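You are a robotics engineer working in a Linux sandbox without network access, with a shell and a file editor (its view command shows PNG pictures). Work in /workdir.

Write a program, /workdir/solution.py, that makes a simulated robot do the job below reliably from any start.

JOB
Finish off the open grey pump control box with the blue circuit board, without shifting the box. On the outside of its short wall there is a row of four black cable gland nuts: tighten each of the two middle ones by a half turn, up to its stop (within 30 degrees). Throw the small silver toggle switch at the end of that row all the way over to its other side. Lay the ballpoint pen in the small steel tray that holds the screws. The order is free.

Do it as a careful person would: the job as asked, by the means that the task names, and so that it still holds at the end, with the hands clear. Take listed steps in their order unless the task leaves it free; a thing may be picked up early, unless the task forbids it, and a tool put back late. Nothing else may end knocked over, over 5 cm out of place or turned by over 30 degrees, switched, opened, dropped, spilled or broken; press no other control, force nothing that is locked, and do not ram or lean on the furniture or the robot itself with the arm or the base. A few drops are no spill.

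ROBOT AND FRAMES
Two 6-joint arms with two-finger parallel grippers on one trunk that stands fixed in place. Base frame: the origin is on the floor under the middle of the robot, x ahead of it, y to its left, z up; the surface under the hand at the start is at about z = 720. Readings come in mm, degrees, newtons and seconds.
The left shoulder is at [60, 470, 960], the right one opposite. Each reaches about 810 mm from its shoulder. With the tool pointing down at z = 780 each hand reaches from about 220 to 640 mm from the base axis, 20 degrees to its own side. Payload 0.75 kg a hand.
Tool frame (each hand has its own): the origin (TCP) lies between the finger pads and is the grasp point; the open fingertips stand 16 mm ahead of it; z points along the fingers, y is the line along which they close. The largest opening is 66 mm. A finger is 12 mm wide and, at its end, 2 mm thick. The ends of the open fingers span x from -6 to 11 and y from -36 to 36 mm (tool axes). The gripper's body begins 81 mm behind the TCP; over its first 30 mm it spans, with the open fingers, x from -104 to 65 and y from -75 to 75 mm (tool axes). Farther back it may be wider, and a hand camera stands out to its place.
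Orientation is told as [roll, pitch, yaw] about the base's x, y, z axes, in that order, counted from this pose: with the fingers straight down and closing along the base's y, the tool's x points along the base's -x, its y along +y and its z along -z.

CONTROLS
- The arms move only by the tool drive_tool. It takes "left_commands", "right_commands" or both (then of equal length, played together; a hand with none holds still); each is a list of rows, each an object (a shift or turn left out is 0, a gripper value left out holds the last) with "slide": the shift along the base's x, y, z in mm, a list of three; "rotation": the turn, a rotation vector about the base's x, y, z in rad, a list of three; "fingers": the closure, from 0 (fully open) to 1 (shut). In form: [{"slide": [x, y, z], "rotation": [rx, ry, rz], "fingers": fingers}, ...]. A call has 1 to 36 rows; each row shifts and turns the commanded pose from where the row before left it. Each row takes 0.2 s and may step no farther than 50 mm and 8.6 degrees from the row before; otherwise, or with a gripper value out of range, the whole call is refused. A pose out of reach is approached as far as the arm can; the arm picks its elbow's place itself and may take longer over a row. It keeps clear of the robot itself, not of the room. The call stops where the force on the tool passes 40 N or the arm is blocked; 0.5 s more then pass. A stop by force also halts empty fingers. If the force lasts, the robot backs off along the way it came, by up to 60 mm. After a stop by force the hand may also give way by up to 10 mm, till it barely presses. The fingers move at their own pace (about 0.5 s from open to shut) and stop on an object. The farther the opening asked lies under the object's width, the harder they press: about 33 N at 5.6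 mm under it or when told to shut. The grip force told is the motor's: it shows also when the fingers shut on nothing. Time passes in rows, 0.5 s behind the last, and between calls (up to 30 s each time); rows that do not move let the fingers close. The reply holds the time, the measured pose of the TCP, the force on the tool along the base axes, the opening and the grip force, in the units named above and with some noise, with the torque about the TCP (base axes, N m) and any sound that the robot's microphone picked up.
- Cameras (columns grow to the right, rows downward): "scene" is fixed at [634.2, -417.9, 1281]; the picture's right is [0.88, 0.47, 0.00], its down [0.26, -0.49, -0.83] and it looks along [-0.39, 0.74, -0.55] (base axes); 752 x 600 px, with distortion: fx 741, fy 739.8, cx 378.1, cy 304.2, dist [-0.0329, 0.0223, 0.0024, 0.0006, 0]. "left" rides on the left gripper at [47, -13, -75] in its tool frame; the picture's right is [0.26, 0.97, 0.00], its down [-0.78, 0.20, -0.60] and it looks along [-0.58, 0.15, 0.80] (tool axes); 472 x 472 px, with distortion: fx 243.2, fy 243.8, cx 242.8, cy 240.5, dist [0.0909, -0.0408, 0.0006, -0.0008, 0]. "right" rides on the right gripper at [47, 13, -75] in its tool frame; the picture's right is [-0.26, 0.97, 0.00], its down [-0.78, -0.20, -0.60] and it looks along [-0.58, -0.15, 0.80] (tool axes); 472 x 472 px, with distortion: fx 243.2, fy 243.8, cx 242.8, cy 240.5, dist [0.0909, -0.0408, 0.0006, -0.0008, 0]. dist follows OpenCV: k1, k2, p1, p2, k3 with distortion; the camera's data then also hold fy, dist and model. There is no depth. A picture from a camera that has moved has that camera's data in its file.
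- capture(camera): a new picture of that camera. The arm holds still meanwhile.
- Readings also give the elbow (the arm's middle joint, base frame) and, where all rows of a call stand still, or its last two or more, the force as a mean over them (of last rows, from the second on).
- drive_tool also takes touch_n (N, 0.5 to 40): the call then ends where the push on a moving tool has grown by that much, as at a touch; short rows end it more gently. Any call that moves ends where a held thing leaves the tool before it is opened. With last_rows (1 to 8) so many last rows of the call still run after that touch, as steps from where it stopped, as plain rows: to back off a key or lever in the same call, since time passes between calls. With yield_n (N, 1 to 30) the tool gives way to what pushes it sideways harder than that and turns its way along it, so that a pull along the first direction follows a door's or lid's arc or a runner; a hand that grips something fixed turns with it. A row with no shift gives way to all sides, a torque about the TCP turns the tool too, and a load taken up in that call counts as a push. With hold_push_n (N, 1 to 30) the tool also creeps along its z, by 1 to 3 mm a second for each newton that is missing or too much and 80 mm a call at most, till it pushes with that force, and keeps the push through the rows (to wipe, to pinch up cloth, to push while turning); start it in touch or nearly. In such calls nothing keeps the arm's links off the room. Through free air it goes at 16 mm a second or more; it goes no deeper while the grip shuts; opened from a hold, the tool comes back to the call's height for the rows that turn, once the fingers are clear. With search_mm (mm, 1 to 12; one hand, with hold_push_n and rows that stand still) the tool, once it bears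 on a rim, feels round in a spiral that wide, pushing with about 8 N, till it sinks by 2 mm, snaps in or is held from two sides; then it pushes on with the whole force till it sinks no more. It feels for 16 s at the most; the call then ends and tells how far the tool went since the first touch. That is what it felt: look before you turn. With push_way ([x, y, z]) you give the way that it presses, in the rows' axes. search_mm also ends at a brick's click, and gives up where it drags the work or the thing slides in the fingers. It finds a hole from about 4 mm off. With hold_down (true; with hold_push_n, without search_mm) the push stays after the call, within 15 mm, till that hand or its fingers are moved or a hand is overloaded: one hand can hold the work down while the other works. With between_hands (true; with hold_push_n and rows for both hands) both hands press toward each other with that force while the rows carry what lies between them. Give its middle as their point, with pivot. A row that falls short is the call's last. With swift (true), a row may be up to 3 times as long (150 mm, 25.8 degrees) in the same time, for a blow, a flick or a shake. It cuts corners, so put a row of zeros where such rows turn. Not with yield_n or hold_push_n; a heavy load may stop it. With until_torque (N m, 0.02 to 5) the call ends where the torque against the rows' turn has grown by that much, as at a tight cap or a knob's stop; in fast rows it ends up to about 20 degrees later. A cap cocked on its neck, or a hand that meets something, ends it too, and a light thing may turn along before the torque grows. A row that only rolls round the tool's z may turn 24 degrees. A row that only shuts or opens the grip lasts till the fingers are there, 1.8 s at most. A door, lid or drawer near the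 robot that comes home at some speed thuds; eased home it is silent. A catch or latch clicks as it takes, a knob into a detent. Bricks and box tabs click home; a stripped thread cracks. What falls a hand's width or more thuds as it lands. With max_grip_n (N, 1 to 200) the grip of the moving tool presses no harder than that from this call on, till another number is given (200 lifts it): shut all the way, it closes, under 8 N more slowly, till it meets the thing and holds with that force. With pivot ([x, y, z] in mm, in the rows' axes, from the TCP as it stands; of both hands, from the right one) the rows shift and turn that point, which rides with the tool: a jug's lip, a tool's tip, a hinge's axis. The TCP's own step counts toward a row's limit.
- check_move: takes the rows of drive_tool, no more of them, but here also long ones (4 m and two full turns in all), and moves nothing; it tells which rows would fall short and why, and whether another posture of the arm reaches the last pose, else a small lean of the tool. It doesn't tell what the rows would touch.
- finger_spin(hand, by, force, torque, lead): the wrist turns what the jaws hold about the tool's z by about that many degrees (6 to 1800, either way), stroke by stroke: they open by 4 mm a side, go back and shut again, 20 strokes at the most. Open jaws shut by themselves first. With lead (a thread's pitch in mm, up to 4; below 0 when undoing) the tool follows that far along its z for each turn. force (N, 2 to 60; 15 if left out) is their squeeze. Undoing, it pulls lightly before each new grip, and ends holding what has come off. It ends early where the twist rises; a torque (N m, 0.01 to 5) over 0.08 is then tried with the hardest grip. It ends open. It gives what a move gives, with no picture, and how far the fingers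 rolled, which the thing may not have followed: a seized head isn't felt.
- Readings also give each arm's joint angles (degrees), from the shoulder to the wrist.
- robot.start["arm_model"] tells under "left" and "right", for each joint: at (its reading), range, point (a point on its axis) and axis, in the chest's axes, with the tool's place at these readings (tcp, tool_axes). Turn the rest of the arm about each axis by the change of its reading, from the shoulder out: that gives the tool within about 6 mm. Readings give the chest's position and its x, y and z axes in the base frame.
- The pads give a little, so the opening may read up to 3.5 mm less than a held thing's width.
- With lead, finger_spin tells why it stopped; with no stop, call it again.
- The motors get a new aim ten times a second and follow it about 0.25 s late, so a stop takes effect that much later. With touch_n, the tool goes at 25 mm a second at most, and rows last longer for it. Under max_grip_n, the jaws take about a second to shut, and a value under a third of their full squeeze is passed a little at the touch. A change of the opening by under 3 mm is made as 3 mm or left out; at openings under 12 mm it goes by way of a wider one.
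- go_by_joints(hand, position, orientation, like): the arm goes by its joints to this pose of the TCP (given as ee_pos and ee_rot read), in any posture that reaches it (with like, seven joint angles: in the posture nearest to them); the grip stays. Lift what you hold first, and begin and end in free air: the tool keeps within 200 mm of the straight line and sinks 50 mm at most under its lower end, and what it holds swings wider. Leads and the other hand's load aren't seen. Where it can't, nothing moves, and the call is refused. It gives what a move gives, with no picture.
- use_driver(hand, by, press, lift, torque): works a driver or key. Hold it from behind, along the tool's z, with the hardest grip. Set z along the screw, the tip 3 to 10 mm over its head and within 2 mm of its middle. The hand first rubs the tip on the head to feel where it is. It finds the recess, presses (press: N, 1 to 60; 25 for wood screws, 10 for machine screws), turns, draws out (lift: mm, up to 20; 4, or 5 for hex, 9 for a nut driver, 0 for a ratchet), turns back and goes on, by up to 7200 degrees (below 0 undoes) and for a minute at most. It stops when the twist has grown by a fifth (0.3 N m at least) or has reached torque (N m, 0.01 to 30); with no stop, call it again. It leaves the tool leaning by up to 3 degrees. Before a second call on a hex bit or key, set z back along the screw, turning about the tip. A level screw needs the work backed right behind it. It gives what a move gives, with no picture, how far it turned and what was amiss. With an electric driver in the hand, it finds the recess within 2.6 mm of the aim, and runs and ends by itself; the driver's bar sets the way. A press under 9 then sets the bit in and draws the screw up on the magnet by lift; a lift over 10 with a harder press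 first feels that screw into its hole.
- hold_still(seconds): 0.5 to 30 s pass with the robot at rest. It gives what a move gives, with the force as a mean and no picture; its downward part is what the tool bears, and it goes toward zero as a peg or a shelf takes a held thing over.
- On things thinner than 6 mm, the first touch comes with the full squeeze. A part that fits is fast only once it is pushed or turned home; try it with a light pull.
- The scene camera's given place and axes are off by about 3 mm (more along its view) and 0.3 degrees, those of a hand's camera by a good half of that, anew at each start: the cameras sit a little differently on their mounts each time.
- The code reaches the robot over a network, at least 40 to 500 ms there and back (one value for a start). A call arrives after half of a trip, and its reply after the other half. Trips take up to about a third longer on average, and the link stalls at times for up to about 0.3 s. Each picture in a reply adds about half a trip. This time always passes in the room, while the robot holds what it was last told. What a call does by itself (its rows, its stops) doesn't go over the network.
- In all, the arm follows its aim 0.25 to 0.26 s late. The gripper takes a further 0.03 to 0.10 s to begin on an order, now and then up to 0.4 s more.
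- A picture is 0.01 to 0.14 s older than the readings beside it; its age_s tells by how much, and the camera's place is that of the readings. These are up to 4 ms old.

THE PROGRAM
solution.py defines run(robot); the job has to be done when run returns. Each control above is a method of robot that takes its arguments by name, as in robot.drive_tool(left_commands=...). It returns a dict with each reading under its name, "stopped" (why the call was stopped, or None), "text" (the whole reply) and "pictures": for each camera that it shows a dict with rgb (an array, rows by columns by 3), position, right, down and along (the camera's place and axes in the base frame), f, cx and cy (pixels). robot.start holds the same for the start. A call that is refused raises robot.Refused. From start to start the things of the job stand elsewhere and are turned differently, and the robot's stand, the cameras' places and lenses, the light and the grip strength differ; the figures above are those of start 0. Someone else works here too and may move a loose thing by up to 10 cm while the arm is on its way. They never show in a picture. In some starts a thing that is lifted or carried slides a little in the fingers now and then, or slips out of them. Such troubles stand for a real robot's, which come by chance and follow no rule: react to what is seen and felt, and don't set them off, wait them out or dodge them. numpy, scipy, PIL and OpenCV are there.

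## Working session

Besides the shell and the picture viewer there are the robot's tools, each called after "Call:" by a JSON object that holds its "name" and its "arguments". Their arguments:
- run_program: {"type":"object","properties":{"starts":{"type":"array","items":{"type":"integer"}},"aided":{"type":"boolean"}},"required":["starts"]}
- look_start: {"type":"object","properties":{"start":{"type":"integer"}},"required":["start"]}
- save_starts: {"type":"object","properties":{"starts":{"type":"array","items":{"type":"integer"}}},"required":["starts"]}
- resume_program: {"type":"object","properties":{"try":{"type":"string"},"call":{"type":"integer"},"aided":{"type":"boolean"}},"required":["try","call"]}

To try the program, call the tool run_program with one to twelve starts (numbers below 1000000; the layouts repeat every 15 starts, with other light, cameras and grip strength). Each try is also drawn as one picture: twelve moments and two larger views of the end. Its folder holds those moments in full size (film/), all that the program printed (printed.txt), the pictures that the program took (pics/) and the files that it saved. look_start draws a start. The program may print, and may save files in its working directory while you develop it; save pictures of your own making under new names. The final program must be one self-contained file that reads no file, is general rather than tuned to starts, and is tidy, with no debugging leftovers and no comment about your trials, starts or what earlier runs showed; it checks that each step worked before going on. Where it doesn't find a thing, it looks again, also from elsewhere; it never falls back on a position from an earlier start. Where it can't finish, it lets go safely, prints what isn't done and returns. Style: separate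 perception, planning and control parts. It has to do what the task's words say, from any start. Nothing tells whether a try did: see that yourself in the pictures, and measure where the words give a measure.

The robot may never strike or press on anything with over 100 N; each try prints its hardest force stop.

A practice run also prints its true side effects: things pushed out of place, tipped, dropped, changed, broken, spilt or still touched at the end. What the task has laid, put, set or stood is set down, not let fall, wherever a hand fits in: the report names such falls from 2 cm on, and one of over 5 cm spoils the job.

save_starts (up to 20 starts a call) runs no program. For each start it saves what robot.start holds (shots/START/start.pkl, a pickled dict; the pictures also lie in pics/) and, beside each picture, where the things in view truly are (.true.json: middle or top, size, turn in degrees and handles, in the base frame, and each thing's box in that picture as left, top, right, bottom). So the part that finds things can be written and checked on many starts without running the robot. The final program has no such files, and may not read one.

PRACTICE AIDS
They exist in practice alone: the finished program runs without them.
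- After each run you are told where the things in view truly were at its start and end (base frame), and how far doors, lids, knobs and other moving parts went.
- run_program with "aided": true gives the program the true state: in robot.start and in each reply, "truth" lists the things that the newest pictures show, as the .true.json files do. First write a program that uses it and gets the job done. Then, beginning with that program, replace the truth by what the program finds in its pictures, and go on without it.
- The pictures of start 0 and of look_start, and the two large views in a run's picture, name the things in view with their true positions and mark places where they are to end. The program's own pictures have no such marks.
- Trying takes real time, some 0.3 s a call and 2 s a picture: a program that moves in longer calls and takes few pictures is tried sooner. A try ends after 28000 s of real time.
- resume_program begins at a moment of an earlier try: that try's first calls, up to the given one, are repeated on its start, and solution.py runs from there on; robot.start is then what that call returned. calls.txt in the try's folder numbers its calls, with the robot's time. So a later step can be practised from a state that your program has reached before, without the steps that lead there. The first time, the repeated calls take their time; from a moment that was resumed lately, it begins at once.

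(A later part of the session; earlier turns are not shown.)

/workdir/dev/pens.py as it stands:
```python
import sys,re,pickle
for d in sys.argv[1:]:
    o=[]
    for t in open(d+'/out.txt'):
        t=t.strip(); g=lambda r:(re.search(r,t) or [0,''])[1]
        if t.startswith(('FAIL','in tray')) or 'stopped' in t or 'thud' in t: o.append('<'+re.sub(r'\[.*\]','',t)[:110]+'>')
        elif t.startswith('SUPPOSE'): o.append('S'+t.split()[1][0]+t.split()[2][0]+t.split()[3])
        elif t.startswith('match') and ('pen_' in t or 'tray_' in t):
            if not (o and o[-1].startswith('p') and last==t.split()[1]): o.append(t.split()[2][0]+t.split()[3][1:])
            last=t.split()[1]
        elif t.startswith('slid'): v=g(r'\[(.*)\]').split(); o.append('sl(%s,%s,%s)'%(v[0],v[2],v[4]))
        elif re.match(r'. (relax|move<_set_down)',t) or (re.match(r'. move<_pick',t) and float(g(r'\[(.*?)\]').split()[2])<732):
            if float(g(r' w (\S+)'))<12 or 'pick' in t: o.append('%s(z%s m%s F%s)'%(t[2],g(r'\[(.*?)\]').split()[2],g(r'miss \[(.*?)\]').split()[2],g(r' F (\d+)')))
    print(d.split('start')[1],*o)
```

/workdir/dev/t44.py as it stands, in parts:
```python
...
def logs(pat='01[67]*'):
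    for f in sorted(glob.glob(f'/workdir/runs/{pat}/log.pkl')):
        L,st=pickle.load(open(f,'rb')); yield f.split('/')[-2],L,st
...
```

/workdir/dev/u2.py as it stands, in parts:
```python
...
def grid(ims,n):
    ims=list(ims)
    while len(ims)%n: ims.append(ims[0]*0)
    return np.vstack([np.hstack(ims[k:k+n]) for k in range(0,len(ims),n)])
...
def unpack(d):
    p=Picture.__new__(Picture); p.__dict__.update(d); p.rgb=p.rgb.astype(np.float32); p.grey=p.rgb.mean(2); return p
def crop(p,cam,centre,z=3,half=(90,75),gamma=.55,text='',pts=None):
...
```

Call:
{"name": "run_program", "arguments": {"starts": [30,39,41,44,48,49,51,58], "aided": true}}

```text
start 30: the program ran to its end; ended at 90 s after 38 calls; force stops 0; side effects: none; picture: runs/018_start30/film.png
truly, at the start (base frame, mm): ballpoint pen middle [414.0, 47.0, 724.0], turned 154.0 degrees; screw tray middle [382.0, 266.0, 728.0], turned 27.0 degrees; pump gland nut middle [592.0, 58.0, 767.0], turned to 0.0 degrees (shut 0.0, open 180.0); solar gland nut middle [602.0, 92.0, 767.0], turned to 0.0 degrees (shut 0.0, open 180.0); mode switch middle [606.0, 135.0, 784.0], turned to -25.0 degrees (shut -25.0, open 25.0); knurled cover screw middle [370.0, 297.0, 728.0], turned 76.0 degrees; knurled cover screw middle [380.0, 277.0, 728.0], turned 76.0 degrees; knurled cover screw middle [391.0, 256.0, 728.0], turned 76.0 degrees; knurled cover screw middle [401.0, 236.0, 728.0], turned 76.0 degrees; black array lead middle [517.0, 332.0, 723.0]; W fork lug middle [548.0, 405.0, 724.0], turned -33.0 degrees; V fork lug middle [580.0, 405.0, 724.0], turned -27.0 degrees; U fork lug middle [612.0, 405.0, 724.0], turned -22.0 degrees; sensor gland nut middle [589.0, 26.0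, 767.0], turned to 0.0 degrees (shut 0.0, open 180.0); battery gland nut middle [609.0, 116.0, 767.0], turned to 0.0 degrees (shut 0.0, open 180.0); minus array plug middle [551.0, -30.0, 729.0], turned 171.0 degrees
truly, at the end (base frame, mm): ballpoint pen middle [381.0, 244.0, 736.0], turned -49.0 degrees; screw tray middle [382.0, 266.0, 728.0], turned 27.0 degrees; pump gland nut middle [592.0, 58.0, 767.0], turned to 0.0 degrees (shut 0.0, open 180.0); solar gland nut middle [602.0, 92.0, 767.0], turned to 0.0 degrees (shut 0.0, open 180.0); mode switch middle [606.0, 135.0, 784.0], turned to -25.0 degrees (shut -25.0, open 25.0); knurled cover screw middle [370.0, 297.0, 728.0], turned 76.0 degrees; knurled cover screw middle [381.0, 277.0, 728.0], turned 76.0 degrees; knurled cover screw middle [391.0, 256.0, 728.0], turned 76.0 degrees; knurled cover screw middle [402.0, 236.0, 728.0], turned 76.0 degrees; black array lead middle [517.0, 332.0, 723.0]; W fork lug middle [548.0, 405.0, 724.0], turned -33.0 degrees; plus array plug middle [519.0, -271.0, 729.0], turned 0.0 degrees; V fork lug middle [580.0, 405.0, 724.0], turned -27.0 degrees; red array lead middle [540.0, -543.0, 723.0]; P+ fork lug middle [575.0, -405.0, 724.0], turned 114.0 degrees
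truly, parts that move: pump gland nut turns from 0 (shut) to 180 (open) degrees: 0 at the start, 0 to 0 on the way, 0 at the end; solar gland nut turns from 0 (shut) to 180 (open) degrees: 0 at the start, 0 to 0 on the way, 0 at the end; mode switch turns from -25 (shut) to 25 (open) degrees: -25 at the start, -25 to -25 on the way, -25 at the end; sensor gland nut turns from 0 (shut) to 180 (open) degrees: 0 at the start, 0 to 0 on the way, 0 at the end; battery gland nut turns from 0 (shut) to 180 (open) degrees: 0 at the start, 0 to 0 on the way, 0 at the end; B+ terminal screw turns from 0 (shut) to 360 (open) degrees: 0 at the start, 0 to 0 on the way, 0 at the end; W terminal screw turns from 0 (shut) to 360 (open) degrees: 0 at the start, 0 to 0 on the way, 0 at the end; V terminal screw turns from 0 (shut) to 360 (open) degrees: 0 at the start, 0 to 0 on the way, 0 at the end

start 39: the program ran to its end; ended at 99 s after 39 calls; force stops 0; side effects: none; picture: runs/018_start39/film.png
truly, at the start (base frame, mm): ballpoint pen middle [284.0, -172.0, 724.0], turned -23.0 degrees; screw tray middle [275.0, 100.0, 728.0], turned -78.0 degrees; pump gland nut middle [492.0, -43.0, 767.0], turned to 0.0 degrees (shut 0.0, open 180.0); solar gland nut middle [502.0, -8.0, 767.0], turned to 0.0 degrees (shut 0.0, open 180.0); mode switch middle [506.0, 35.0, 784.0], turned to -25.0 degrees (shut -25.0, open 25.0); black array lead middle [417.0, 232.0, 723.0]; knurled cover screw middle [308.0, 103.0, 728.0], turned -30.0 degrees; knurled cover screw middle [286.0, 99.0, 728.0], turned -30.0 degrees; knurled cover screw middle [263.0, 94.0, 728.0], turned -30.0 degrees; W fork lug middle [448.0, 305.0, 724.0], turned -33.0 degrees;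 knurled cover screw middle [241.0, 89.0, 728.0], turned -30.0 degrees; V fork lug middle [480.0, 305.0, 724.0], turned -27.0 degrees; battery gland nut middle [509.0, 16.0, 767.0], turned to 0.0 degrees (shut 0.0, open 180.0); U fork lug middle [512.0, 305.0, 724.0], turned -22.0 degrees; sensor gland nut middle [489.0, -74.0, 767.0], turned to 0.0 degrees (shut 0.0, open 180.0); minus array plug middle [451.0, -130.0, 729.0], turned 171.0 degrees
truly, at the end (base frame, mm): ballpoint pen middle [294.0, 118.0, 737.0], turned -2.0 degrees; screw tray middle [275.0, 100.0, 728.0], turned -78.0 degrees; pump gland nut middle [492.0, -43.0, 767.0], turned to 0.0 degrees (shut 0.0, open 180.0); solar gland nut middle [502.0, -8.0, 767.0], turned to 0.0 degrees (shut 0.0, open 180.0); mode switch middle [506.0, 35.0, 784.0], turned to -25.0 degrees (shut -25.0, open 25.0); plus array plug middle [418.0, -371.0, 729.0], turned 0.0 degrees; W fork lug middle [448.0, 305.0, 724.0], turned -33.0 degrees; P+ fork lug middle [475.0, -505.0, 724.0], turned 114.0 degrees; V fork lug middle [480.0, 305.0, 724.0], turned -27.0 degrees; black array lead middle [417.0, 232.0, 723.0]; U fork lug middle [512.0, 305.0, 724.0], turned -22.0 degrees; red array lead middle [440.0, -643.0, 723.0]; yellow pump wire middle [574.0, 441.0, 723.0]; terminal screwdriver middle [546.0, -537.0, 732.0], turned 2.0 degrees
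truly, parts that move: pump gland nut turns from 0 (shut) to 180 (open) degrees: 0 at the start, 0 to 0 on the way, 0 at the end; solar gland nut turns from 0 (shut) to 180 (open) degrees: 0 at the start, 0 to 0 on the way, 0 at the end; mode switch turns from -25 (shut) to 25 (open) degrees: -25 at the start, -25 to -25 on the way, -25 at the end; battery gland nut turns from 0 (shut) to 180 (open) degrees: 0 at the start, 0 to 0 on the way, 0 at the end; sensor gland nut turns from 0 (shut) to 180 (open) degrees: 0 at the start, 0 to 0 on the way, 0 at the end; U terminal screw turns from 0 (shut) to 360 (open) degrees: 0 at the start, 0 to 0 on the way, 0 at the end; W terminal screw turns from 0 (shut) to 360 (open) degrees: 0 at the start, 0 to 0 on the way, 0 at the end; speed knob turns from 0 (shut) to 270 (open) degrees: 0 at the start, 0 to 0 on the way, 0 at the end

start 41: the program ran to its end; ended at 108 s after 40 calls; force stops 0; side effects: none; picture: runs/018_start41/film.png
truly, at the start (base frame, mm): ballpoint pen middle [284.0, -137.0, 724.0], turned -65.0 degrees; screw tray middle [247.0, 62.0, 728.0], turned 113.0 degrees; pump gland nut middle [542.0, 7.0, 767.0], turned to 0.0 degrees (shut 0.0, open 180.0); solar gland nut middle [552.0, 42.0, 767.0], turned to 0.0 degrees (shut 0.0, open 180.0); mode switch middle [556.0, 85.0, 784.0], turned to -25.0 degrees (shut -25.0, open 25.0); black array lead middle [467.0, 282.0, 723.0]; knurled cover screw middle [279.0, 79.0, 728.0], turned 161.0 degrees; minus array plug middle [501.0, -80.0, 729.0], turned 171.0 degrees; sensor gland nut middle [539.0, -24.0, 767.0], turned to 0.0 degrees (shut 0.0, open 180.0); knurled cover screw middle [257.0, 70.0, 728.0], turned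 161.0 degrees; knurled cover screw middle [236.0, 61.0, 728.0], turned 161.0 degrees; plus array plug middle [468.0, -321.0, 729.0], turned 0.0 degrees; battery gland nut middle [559.0, 66.0, 767.0], turned to 0.0 degrees (shut 0.0, open 180.0); W fork lug middle [498.0, 355.0, 724.0], turned -33.0 degrees; knurled cover screw middle [215.0, 52.0, 728.0], turned 161.0 degrees; V fork lug middle [530.0, 355.0, 724.0], turned -27.0 degrees
truly, at the end (base frame, mm): ballpoint pen middle [267.0, 60.0, 735.0], turned 38.0 degrees; screw tray middle [247.0, 62.0, 728.0], turned 113.0 degrees; pump gland nut middle [542.0, 7.0, 767.0], turned to 0.0 degrees (shut 0.0, open 180.0); solar gland nut middle [552.0, 42.0, 767.0], turned to 0.0 degrees (shut 0.0, open 180.0); mode switch middle [556.0, 85.0, 784.0], turned to -25.0 degrees (shut -25.0, open 25.0); plus array plug middle [468.0, -321.0, 729.0], turned 0.0 degrees; W fork lug middle [498.0, 355.0, 724.0], turned -33.0 degrees; black array lead middle [467.0, 282.0, 723.0]; P+ fork lug middle [525.0, -455.0, 724.0], turned 114.0 degrees; V fork lug middle [530.0, 355.0, 724.0], turned -27.0 degrees; red array lead middle [490.0, -593.0, 723.0]; P- fork lug middle [463.0, 625.0, 724.0], turned -5.0 degrees; U fork lug middle [562.0, 355.0, 724.0], turned -22.0 degrees; terminal screwdriver middle [596.0, -487.0, 732.0], turned 2.0 degrees
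truly, parts that move: pump gland nut turns from 0 (shut) to 180 (open) degrees: 0 at the start, 0 to 0 on the way, 0 at the end; solar gland nut turns from 0 (shut) to 180 (open) degrees: 0 at the start, 0 to 0 on the way, 0 at the end; mode switch turns from -25 (shut) to 25 (open) degrees: -25 at the start, -25 to -25 on the way, -25 at the end; sensor gland nut turns from 0 (shut) to 180 (open) degrees: 0 at the start, 0 to 0 on the way, 0 at the end; battery gland nut turns from 0 (shut) to 180 (open) degrees: 0 at the start, 0 to 0 on the way, 0 at the end; speed knob turns from 0 (shut) to 270 (open) degrees: 0 at the start, 0 to 0 on the way, 0 at the end

start 44: the program ran to its end; ended at 120 s after 42 calls; force stops 0; side effects: none; picture: runs/018_start44/film.png
truly, at the start (base frame, mm): ballpoint pen middle [252.0, -107.0, 724.0], turned -17.0 degrees; screw tray middle [252.0, 58.0, 728.0], turned -16.0 degrees; pump gland nut middle [542.0, 7.0, 767.0], turned to 0.0 degrees (shut 0.0, open 180.0); solar gland nut middle [552.0, 42.0, 767.0], turned to 0.0 degrees (shut 0.0, open 180.0); mode switch middle [556.0, 85.0, 784.0], turned to -25.0 degrees (shut -25.0, open 25.0); knurled cover screw middle [246.0, 23.0, 728.0], turned 32.0 degrees; knurled cover screw middle [252.0, 45.0, 728.0], turned 32.0 degrees; sensor gland nut middle [539.0, -24.0, 767.0], turned to 0.0 degrees (shut 0.0, open 180.0); knurled cover screw middle [258.0, 67.0, 728.0], turned 32.0 degrees; minus array plug middle [501.0, -80.0, 729.0], turned 171.0 degrees; knurled cover screw middle [265.0, 89.0, 728.0], turned 32.0 degrees; battery gland nut middle [559.0, 66.0, 767.0], turned to 0.0 degrees (shut 0.0, open 180.0); V terminal screw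 middle [618.0, 11.0, 766.0], turned to 0.0 degrees (shut 0.0, open 360.0); U terminal screw middle [620.0, 21.0, 766.0], turned to 0.0 degrees (shut 0.0, open 360.0); speed knob middle [642.0, -61.0, 773.0], turned to 0.0 degrees (shut 0.0, open 270.0); plus array plug middle [468.0, -321.0, 729.0], turned 0.0 degrees
truly, at the end (base frame, mm): ballpoint pen middle [232.0, 41.0, 736.0], turned -93.0 degrees; screw tray middle [252.0, 58.0, 728.0], turned -16.0 degrees; pump gland nut middle [542.0, 7.0, 767.0], turned to 0.0 degrees (shut 0.0, open 180.0); solar gland nut middle [552.0, 42.0, 767.0], turned to 0.0 degrees (shut 0.0, open 180.0); mode switch middle [556.0, 85.0, 784.0], turned to -25.0 degrees (shut -25.0, open 25.0); plus array plug middle [468.0, -321.0, 729.0], turned 0.0 degrees; black array lead middle [467.0, 282.0, 723.0]; P+ fork lug middle [525.0, -455.0, 724.0], turned 114.0 degrees; red array lead middle [490.0, -593.0, 723.0]
truly, parts that move: pump gland nut turns from 0 (shut) to 180 (open) degrees: 0 at the start, 0 to 0 on the way, 0 at the end; solar gland nut turns from 0 (shut) to 180 (open) degrees: 0 at the start, 0 to 0 on the way, 0 at the end; mode switch turns from -25 (shut) to 25 (open) degrees: -25 at the start, -25 to -25 on the way, -25 at the end; sensor gland nut turns from 0 (shut) to 180 (open) degrees: 0 at the start, 0 to 0 on the way, 0 at the end; battery gland nut turns from 0 (shut) to 180 (open) degrees: 0 at the start, 0 to 0 on the way, 0 at the end; V terminal screw turns from 0 (shut) to 360 (open) degrees: 0 at the start, 0 to 0 on the way, 0 at the end; U terminal screw turns from 0 (shut) to 360 (open) degrees: 0 at the start, 0 to 0 on the way, 0 at the end; speed knob turns from 0 (shut) to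 270 (open) degrees: 0 at the start, 0 to 0 on the way, 0 at the end

start 48: the program ran to its end; ended at 191 s after 62 calls; force stops 0; side effects: none; picture: runs/018_start48/film.png
truly, at the start (base frame, mm): ballpoint pen middle [269.0, -157.0, 724.0], turned -24.0 degrees; screw tray middle [264.0, 174.0, 728.0], turned -150.0 degrees; pump gland nut middle [542.0, 58.0, 767.0], turned to 0.0 degrees (shut 0.0, open 180.0); solar gland nut middle [552.0, 92.0, 767.0], turned to 0.0 degrees (shut 0.0, open 180.0); mode switch middle [556.0, 135.0, 784.0], turned to -25.0 degrees (shut -25.0, open 25.0); black array lead middle [467.0, 332.0, 723.0]; W fork lug middle [498.0, 405.0, 724.0], turned -33.0 degrees; V fork lug middle [530.0, 405.0, 724.0], turned -27.0 degrees; U fork lug middle [562.0, 405.0, 724.0], turned -22.0 degrees; minus array plug middle [501.0, -30.0, 729.0], turned 171.0 degrees; sensor gland nut middle [539.0, 26.0, 767.0], turned to 0.0 degrees (shut 0.0, open 180.0); battery gland nut middle [559.0, 116.0, 767.0], turned to 0.0 degrees (shut 0.0, open 180.0); knurled cover screw middle [277.0, 143.0, 728.0], turned -102.0 degrees; knurled cover screw middle [266.0, 163.0, 728.0], turned -102.0 degrees; plus array plug middle [469.0, -271.0, 729.0], turned 0.0 degrees; knurled cover screw middle [255.0, 183.0, 728.0], turned -102.0 degrees
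truly, at the end (base frame, mm): ballpoint pen middle [288.0, 167.0, 735.0], turned -74.0 degrees; screw tray middle [264.0, 174.0, 728.0], turned -150.0 degrees; pump gland nut middle [542.0, 58.0, 767.0], turned to 0.0 degrees (shut 0.0, open 180.0); solar gland nut middle [552.0, 92.0, 767.0], turned to 0.0 degrees (shut 0.0, open 180.0); mode switch middle [556.0, 135.0, 784.0], turned to -25.0 degrees (shut -25.0, open 25.0); black array lead middle [467.0, 332.0, 723.0]; plus array plug middle [469.0, -271.0, 729.0], turned 0.0 degrees; red array lead middle [490.0, -543.0, 723.0]; P+ fork lug middle [525.0, -405.0, 724.0], turned 114.0 degrees; knurled cover screw middle [243.0, 203.0, 728.0], turned -102.0 degrees; knurled cover screw middle [255.0, 183.0, 728.0], turned -102.0 degrees; knurled cover screw middle [266.0, 163.0, 728.0], turned -102.0 degrees; knurled cover screw middle [277.0, 143.0, 728.0], turned -102.0 degrees; terminal screwdriver middle [597.0, -437.0, 732.0], turned 2.0 degrees
truly, parts that move: pump gland nut turns from 0 (shut) to 180 (open) degrees: 0 at the start, 0 to 0 on the way, 0 at the end; solar gland nut turns from 0 (shut) to 180 (open) degrees: 0 at the start, 0 to 0 on the way, 0 at the end; mode switch turns from -25 (shut) to 25 (open) degrees: -25 at the start, -25 to -25 on the way, -25 at the end; sensor gland nut turns from 0 (shut) to 180 (open) degrees: 0 at the start, 0 to 0 on the way, 0 at the end; battery gland nut turns from 0 (shut) to 180 (open) degrees: 0 at the start, 0 to 0 on the way, 0 at the end; speed knob turns from 0 (shut) to 270 (open) degrees: 0 at the start, 0 to 0 on the way, 0 at the end; timer knob turns from 0 (shut) to 270 (open) degrees: 0 at the start, 0 to 0 on the way, 0 at the end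; P+ terminal screw turns from 0 (shut) to 360 (open) degrees: 0 at the start, 0 to 0 on the way, 0 at the end

start 49: the program ran to its end; ended at 119 s after 42 calls; force stops 0; side effects: none; picture: runs/018_start49/film.png
truly, at the start (base frame, mm): ballpoint pen middle [564.0, -188.0, 724.0], turned 41.0 degrees; screw tray middle [319.0, 46.0, 728.0], turned -167.0 degrees; pump gland nut middle [590.0, 176.0, 767.0], turned to 0.0 degrees (shut 0.0, open 180.0); solar gland nut middle [572.0, 208.0, 767.0], turned to 0.0 degrees (shut 0.0, open 180.0); mode switch middle [545.0, 241.0, 784.0], turned to -25.0 degrees (shut -25.0, open 25.0); knurled cover screw middle [323.0, 13.0, 728.0], turned -119.0 degrees; knurled cover screw middle [318.0, 35.0, 728.0], turned -119.0 degrees; knurled cover screw middle [313.0, 58.0, 728.0], turned -119.0 degrees; knurled cover screw middle [308.0, 80.0, 728.0], turned -119.0 degrees; battery gland nut middle [561.0, 230.0, 767.0], turned to 0.0 degrees (shut 0.0, open 180.0); black array lead middle [342.0, 318.0, 723.0]; sensor gland nut middle [610.0, 152.0, 767.0], turned to 0.0 degrees (shut 0.0, open 180.0); W fork lug middle [313.0, 391.0, 724.0], turned 12.0 degrees; B+ terminal screw middle [613.0, 279.0, 766.0], turned to 0.0 degrees (shut 0.0, open 360.0); B- terminal screw middle [618.0, 271.0, 766.0], turned to 0.0 degrees (shut 0.0, open 360.0); P+ terminal screw middle [624.0, 263.0, 766.0], turned to 0.0 degrees (shut 0.0, open 360.0)
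truly, at the end (base frame, mm): ballpoint pen middle [303.0, 67.0, 740.0], turned 89.0 degrees; screw tray middle [320.0, 46.0, 728.0], turned -167.0 degrees; pump gland nut middle [590.0, 176.0, 767.0], turned to 0.0 degrees (shut 0.0, open 180.0); solar gland nut middle [572.0, 208.0, 767.0], turned to 0.0 degrees (shut 0.0, open 180.0); mode switch middle [545.0, 241.0, 784.0], turned to -25.0 degrees (shut -25.0, open 25.0); W fork lug middle [313.0, 391.0, 724.0], turned 12.0 degrees; V fork lug middle [336.0, 414.0, 724.0], turned 18.0 degrees; U fork lug middle [359.0, 436.0, 724.0], turned 23.0 degrees; black array lead middle [342.0, 318.0, 723.0]; blue pump wire middle [324.0, 574.0, 723.0]; yellow pump wire middle [306.0, 576.0, 723.0]; brown pump wire middle [341.0, 571.0, 723.0]; battery gland nut middle [561.0, 230.0, 767.0], turned to 0.0 degrees (shut 0.0, open 180.0); B+ terminal screw middle [613.0, 279.0, 766.0], turned to 0.0 degrees (shut 0.0, open 360.0)
truly, parts that move: pump gland nut turns from 0 (shut) to 180 (open) degrees: 0 at the start, 0 to 0 on the way, 0 at the end; solar gland nut turns from 0 (shut) to 180 (open) degrees: 0 at the start, 0 to 0 on the way, 0 at the end; mode switch turns from -25 (shut) to 25 (open) degrees: -25 at the start, -25 to -25 on the way, -25 at the end; battery gland nut turns from 0 (shut) to 180 (open) degrees: 0 at the start, 0 to 0 on the way, 0 at the end; sensor gland nut turns from 0 (shut) to 180 (open) degrees: 0 at the start, 0 to 0 on the way, 0 at the end; B+ terminal screw turns from 0 (shut) to 360 (open) degrees: 0 at the start, 0 to 0 on the way, 0 at the end; B- terminal screw turns from 0 (shut) to 360 (open) degrees: 0 at the start, 0 to 0 on the way, 0 at the end; P+ terminal screw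 turns from 0 (shut) to 360 (open) degrees: 0 at the start, 0 to 0 on the way, 0 at the end

start 51: the program ran to its end; ended at 101 s after 39 calls; force stops 0; side effects: none; picture: runs/018_start51/film.png
truly, at the start (base frame, mm): ballpoint pen middle [223.0, -68.0, 724.0], turned 53.0 degrees; screw tray middle [345.0, 100.0, 728.0], turned -178.0 degrees; pump gland nut middle [530.0, -166.0, 767.0], turned to 0.0 degrees (shut 0.0, open 180.0); solar gland nut middle [561.0, -148.0, 767.0], turned to 0.0 degrees (shut 0.0, open 180.0); mode switch middle [595.0, -121.0, 784.0], turned to -25.0 degrees (shut -25.0, open 25.0); sensor gland nut middle [506.0, -186.0, 767.0], turned to 0.0 degrees (shut 0.0, open 180.0); minus array plug middle [440.0, -199.0, 729.0], turned 127.0 degrees; TANK terminal screw middle [542.0, -247.0, 766.0], turned to 0.0 degrees (shut 0.0, open 360.0); COM2 terminal screw middle [550.0, -242.0, 766.0], turned to 0.0 degrees (shut 0.0, open 360.0); COM1 terminal screw middle [558.0, -236.0, 766.0], turned to 0.0 degrees (shut 0.0, open 360.0); WELL terminal screw middle [566.0, -231.0, 766.0], turned to 0.0 degrees (shut 0.0, open 360.0); speed knob middle [552.0, -285.0, 773.0], turned to 0.0 degrees (shut 0.0, open 270.0); W terminal screw middle [579.0, -222.0, 766.0], turned to 0.0 degrees (shut 0.0, open 360.0); battery gland nut middle [583.0, -136.0, 767.0], turned to 0.0 degrees (shut 0.0, open 180.0); V terminal screw middle [587.0, -217.0, 766.0], turned to 0.0 degrees (shut 0.0, open 360.0); U terminal screw middle [595.0, -212.0, 766.0], turned to 0.0 degrees (shut 0.0, open 360.0)
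truly, at the end (base frame, mm): ballpoint pen middle [357.0, 118.0, 735.0], turned 107.0 degrees; screw tray middle [345.0, 100.0, 728.0], turned -178.0 degrees; pump gland nut middle [530.0, -166.0, 767.0], turned to 0.0 degrees (shut 0.0, open 180.0); solar gland nut middle [561.0, -148.0, 767.0], turned to 0.0 degrees (shut 0.0, open 180.0); mode switch middle [595.0, -121.0, 784.0], turned to -25.0 degrees (shut -25.0, open 25.0); plus array plug middle [246.0, -346.0, 729.0], turned -45.0 degrees; fuse carrier middle [335.0, -653.0, 799.0], turned -135.0 degrees; P+ fork lug middle [191.0, -481.0, 724.0], turned 69.0 degrees; terminal screwdriver middle [219.0, -554.0, 732.0], turned -43.0 degrees; isolator switch middle [238.0, -702.0, 794.0], turned to 0.0 degrees (shut 0.0, open 90.0); control box cover middle [504.0, -464.0, 731.0], turned -145.0 degrees; speed knob middle [552.0, -285.0, 773.0], turned to 0.0 degrees (shut 0.0, open 270.0); timer knob middle [570.0, -312.0, 773.0], turned to 0.0 degrees (shut 0.0, open 270.0); minus array plug middle [440.0, -199.0, 729.0], turned 127.0 degrees; TANK terminal screw middle [542.0, -247.0, 766.0], turned to 0.0 degrees (shut 0.0, open 360.0); COM2 terminal screw middle [550.0, -242.0, 766.0], turned to 0.0 degrees (shut 0.0, open 360.0)
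truly, parts that move: pump gland nut turns from 0 (shut) to 180 (open) degrees: 0 at the start, 0 to 0 on the way, 0 at the end; solar gland nut turns from 0 (shut) to 180 (open) degrees: 0 at the start, 0 to 0 on the way, 0 at the end; mode switch turns from -25 (shut) to 25 (open) degrees: -25 at the start, -25 to -25 on the way, -25 at the end; sensor gland nut turns from 0 (shut) to 180 (open) degrees: 0 at the start, 0 to 0 on the way, 0 at the end; TANK terminal screw turns from 0 (shut) to 360 (open) degrees: 0 at the start, 0 to 0 on the way, 0 at the end; COM2 terminal screw turns from 0 (shut) to 360 (open) degrees: 0 at the start, 0 to 0 on the way, 0 at the end; COM1 terminal screw turns from 0 (shut) to 360 (open) degrees: 0 at the start, 0 to 0 on the way, 0 at the end; WELL terminal screw turns from 0 (shut) to 360 (open) degrees: 0 at the start, 0 to 0 on the way, 0 at the end

start 58: the program ran to its end; ended at 265 s after 92 calls; force stops 0; side effects: none; picture: runs/018_start58/film.png
truly, at the start (base frame, mm): ballpoint pen middle [227.0, -241.0, 724.0], turned -59.0 degrees; screw tray middle [361.0, 92.0, 728.0], turned 126.0 degrees; pump gland nut middle [542.0, -93.0, 767.0], turned to 0.0 degrees (shut 0.0, open 180.0); solar gland nut middle [552.0, -58.0, 767.0], turned to 0.0 degrees (shut 0.0, open 180.0); mode switch middle [556.0, -15.0, 784.0], turned to -25.0 degrees (shut -25.0, open 25.0); minus array plug middle [501.0, -180.0, 729.0], turned 171.0 degrees; plus array plug middle [468.0, -421.0, 729.0], turned 0.0 degrees; knurled cover screw middle [351.0, 89.0, 728.0], turned 175.0 degrees; knurled cover screw middle [369.0, 102.0, 728.0], turned 175.0 degrees; sensor gland nut middle [539.0,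 -124.0, 767.0], turned to 0.0 degrees (shut 0.0, open 180.0); knurled cover screw middle [332.0, 75.0, 728.0], turned 175.0 degrees; knurled cover screw middle [388.0, 116.0, 728.0], turned 175.0 degrees; TANK terminal screw middle [608.0, -141.0, 766.0], turned to 0.0 degrees (shut 0.0, open 360.0); black array lead middle [467.0, 182.0, 723.0]; COM2 terminal screw middle [610.0, -132.0, 766.0], turned to 0.0 degrees (shut 0.0, open 360.0); COM1 terminal screw middle [612.0, -123.0, 766.0], turned to 0.0 degrees (shut 0.0, open 360.0)
truly, at the end (base frame, mm): ballpoint pen middle [385.0, 101.0, 737.0], turned 49.0 degrees; screw tray middle [359.0, 94.0, 728.0], turned 125.0 degrees; pump gland nut middle [542.0, -93.0, 767.0], turned to 0.0 degrees (shut 0.0, open 180.0); solar gland nut middle [552.0, -58.0, 767.0], turned to 0.0 degrees (shut 0.0, open 180.0); mode switch middle [556.0, -15.0, 784.0], turned to -25.0 degrees (shut -25.0, open 25.0); plus array plug middle [468.0, -421.0, 729.0], turned 0.0 degrees; W fork lug middle [498.0, 255.0, 724.0], turned -33.0 degrees; P+ fork lug middle [525.0, -555.0, 724.0], turned 114.0 degrees; V fork lug middle [530.0, 255.0, 724.0], turned -27.0 degrees; black array lead middle [467.0, 182.0, 723.0]; minus array plug middle [501.0, -180.0, 729.0], turned 171.0 degrees; knurled cover screw middle [386.0, 117.0, 728.0], turned 174.0 degrees; U fork lug middle [562.0, 255.0, 724.0], turned -22.0 degrees
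truly, parts that move: pump gland nut turns from 0 (shut) to 180 (open) degrees: 0 at the start, 0 to 0 on the way, 0 at the end; solar gland nut turns from 0 (shut) to 180 (open) degrees: 0 at the start, 0 to 0 on the way, 0 at the end; mode switch turns from -25 (shut) to 25 (open) degrees: -25 at the start, -25 to -25 on the way, -25 at the end; sensor gland nut turns from 0 (shut) to 180 (open) degrees: 0 at the start, 0 to 0 on the way, 0 at the end; TANK terminal screw turns from 0 (shut) to 360 (open) degrees: 0 at the start, 0 to 0 on the way, 0 at the end; COM2 terminal screw turns from 0 (shut) to 360 (open) degrees: 0 at the start, 0 to 0 on the way, 0 at the end; COM1 terminal screw turns from 0 (shut) to 360 (open) degrees: 0 at the start, 0 to 0 on the way, 0 at the end; battery gland nut turns from 0 (shut) to 180 (open) degrees: 0 at the start, 0 to 0 on the way, 0 at the end
```

```bash
cd /workdir; python3 dev/pens.py runs/018_*
```

```text
30 Sts0.67 Sps1.41 t.95 p.76 t.95 p.83 p.72 p.74 m(z724.9 m5.6 F8) r(z725.6 m0.8 F2) t.8 p.7 sl(3.,-1.8,-3.2) t.89 p.75 sl(1.,0.7,5.5) t.92 m(z735. m2.3 F10) r(z735.2 m0.1 F0) t.9 p.81 <in tray True>
39 Sts0.62 Sps1.37 t.92 p.83 t.74 p.78 p.77 p.75 m(z723.3 m5. F13) r(z723.2 m-0. F2) t.63 p.83 sl(-0.7,1.5,0.6) t.42 p.89 sl(-0.1,0.2,0.6) t.37 m(z735.7 m1.5 F7) r(z735.8 m0.1 F8) t.89 p.84 <in tray True>
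41 Sts0.55 Sps1.32 t.8 p.7 t.84 p.69 p.76 p.75 m(z722.9 m4.7 F12) r(z723. m0.1 F4) t.73 p.74 sl(-0.3,-3.,0.1) t.64 p.77 sl(0.1,-0.3,-0.5) t.67 m(z736.3 m0.5 F13) r(z736.4 m0.2 F7) t.75 p.69 <in tray True>
44 Sbs0.56 Sts0.68 Sps1.26 t.91 p.75 t.93 p.72 p.74 p.76 m(z724.2 m4.2 F9) r(z724.3 m0.1 F8) t.42 p.54 sl(-1.,-2.,-2.) t.5 p.58 sl(-0.4,-2.2,1.8) t.5 m(z740.4 m0.9 F15) r(z740.8 m0.4 F9) t.88 p.87 <in tray True>
48 Sbs0.61 Stl0.53 t.94 Spr1.32 p.82 t.8 p.67 p.59 p.57 m(z724.2 m2.7 F5) r(z724.2 m0. F3) t.86 p.7 sl(0.,0.,0.) t.55 p.4 sl(0.,0.,0.) t.59 m(z737.7 m3. F9) r(z738. m0.3 F7) t.93 p.45 <in tray True>
49 Sbs0.55 Sts0.69 Sps1.32 t.92 p.77 t.88 p.82 p.76 p.71 m(z724.7 m5.5 F13) r(z724.8 m0.2 F1) t.72 p.86 sl(-3.,0.4,1.5) t.67 p.84 sl(-0.1,0.3,0.3) t.71 m(z739.4 m6.5 F2) r(z739.4 m0.1 F4) t.87 p.41 <in tray False> <FAIL it is not seen in the tray> t.88 p.39 <in tray True>
51 Sts0.69 Sps1.26 t.92 p.82 t.89 p.75 p.7 p.67 m(z728. m6.2 F2) r(z728.3 m0.3 F7) t.78 p.73 sl(0.7,0.1,-3.8) t.84 p.75 sl(-0.1,-0.1,-0.1) t.85 m(z738.3 m3.4 F2) r(z738.4 m0.1 F2) t.86 p.47 <in tray True>
58 Sbs0.65 Sts0.65 Sps1.26 t.88 p.66 t.89 p.68 p.7 p.75 m(z726. m5.1 F19) r(z726.2 m0.2 F7) t.73 p.78 sl(-1.8,0.1,-3.5) t.73 p.78 sl(-0.,0.1,-0.1) t.73 m(z738.9 m4.5 F15) r(z747.6 m8.8 F23) t.78 p.36 <in tray False> <FAIL it is not seen in the tray> t.81 p.35 <in tray False> p.02 p.06 p.01 <FAIL the pen is not seen where it should be> Sps1.21 p.68 t.81 p.65 p.62 p.57 m(z720.3 m0.8 F3) r(z720.5 m0.2 F13) t.78 p.66 sl(-0.,3.1,-7.4) t.58 p.69 sl(0.1,0.5,-1.1) t.54 m(z726.8 m-2. F4) r(z726.8 m0.1 F9) t.8 p.76 <in tray True>
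```

```bash
cd /workdir; sed 's/| 0.0 0.0 -25.0 \[0 0 0\]//' runs/018_start58/out.txt | grep -v '^match\|^look' | cut -c1-190 | sed -n 15,25p; cat > dev/t52.py <<'E'
from t44 import *
ims=[]
for name,L,st in logs('018_start[45]*'):
    ks=[k for k,l in enumerate(L) if l['tag']=='look<_view' and 'tray' in l['fits']]
    if name[-2:] in ('49','58','51'):
      for k in (ks[0],ks[2]):
        l=L[k]; p=unpack(l['p']); ims.append(crop(p,l['fits']['tray'],[0,0,0],2,(120,100),.8,name[-2:]))
cv2.imwrite('/workdir/v/a.png',grid(ims[::2]+ims[1::2],3))
E
cd dev; python3 t52.py
```

```text
r grip<_pick [ 232. -236.6 726.3] miss [-0.9 -1. 0.3] w 8.2 F 1  pen [ 228 -241 724] -60.0 [717.0, 731.0]
r move<_pick [ 229.5 -235.7 758.3] miss [-0.1 0. 0.9] w 8.2 F 4  pen [ 225 -240 756] -59.0 [748.0, 763.0]
r _carry<attempt [339.9 32. 756.1] miss [-14.9 -41. -1.6] w 8.3 F 9  pen [340 27 753] 170.0 [745.0, 761.0] right hand out of reach, approached as far as the arm can: row 22 (row 22: the arm 
r move<_carry [340.5 32.2 756.4] miss [ 23.7 -28.5 -1.2] w 8.3 F 11  pen [341 27 753] 170.0 [745.0, 762.0] right hand out of reach, approached as far as the arm can: row 1 (row 1: the arm wo
slid [-1.8 0.2 0.1 -0. -3.5 0.2]
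r move<_lay [376.3 42.8 750.2] miss [ 23.8 -29.4 -3.3] w 8.3 F 1  pen [377 41 749] 167.0 [736.0, 762.0]
slid [-0. 0.2 0.1 -0. -0.1 0.2]
r move<_lay [376.5 39.2 747.2] miss [ 24.7 -32.8 -6.2] w 8.3 F 19  pen [377 36 746] 167.0 [733.0, 759.0]
r settle<_lay [377.5 35.4 756.6] miss [ 21.7 -32. -5.5] w 8.3 F 13  pen [378 31 756] 165.0 [746.0, 765.0]
r settle<_lay [383.3 39.3 762.1] miss [ 22.8 -33.2 -3.3] w 8.3 F 3  pen [383 35 761] 166.0 [751.0, 771.0]
r settle<_lay [380.9 46.1 770.3] miss [ 24.2 -30. 7.5] w 8.3 F 21  pen [381 42 769] 167.0 [758.0, 781.0]
```

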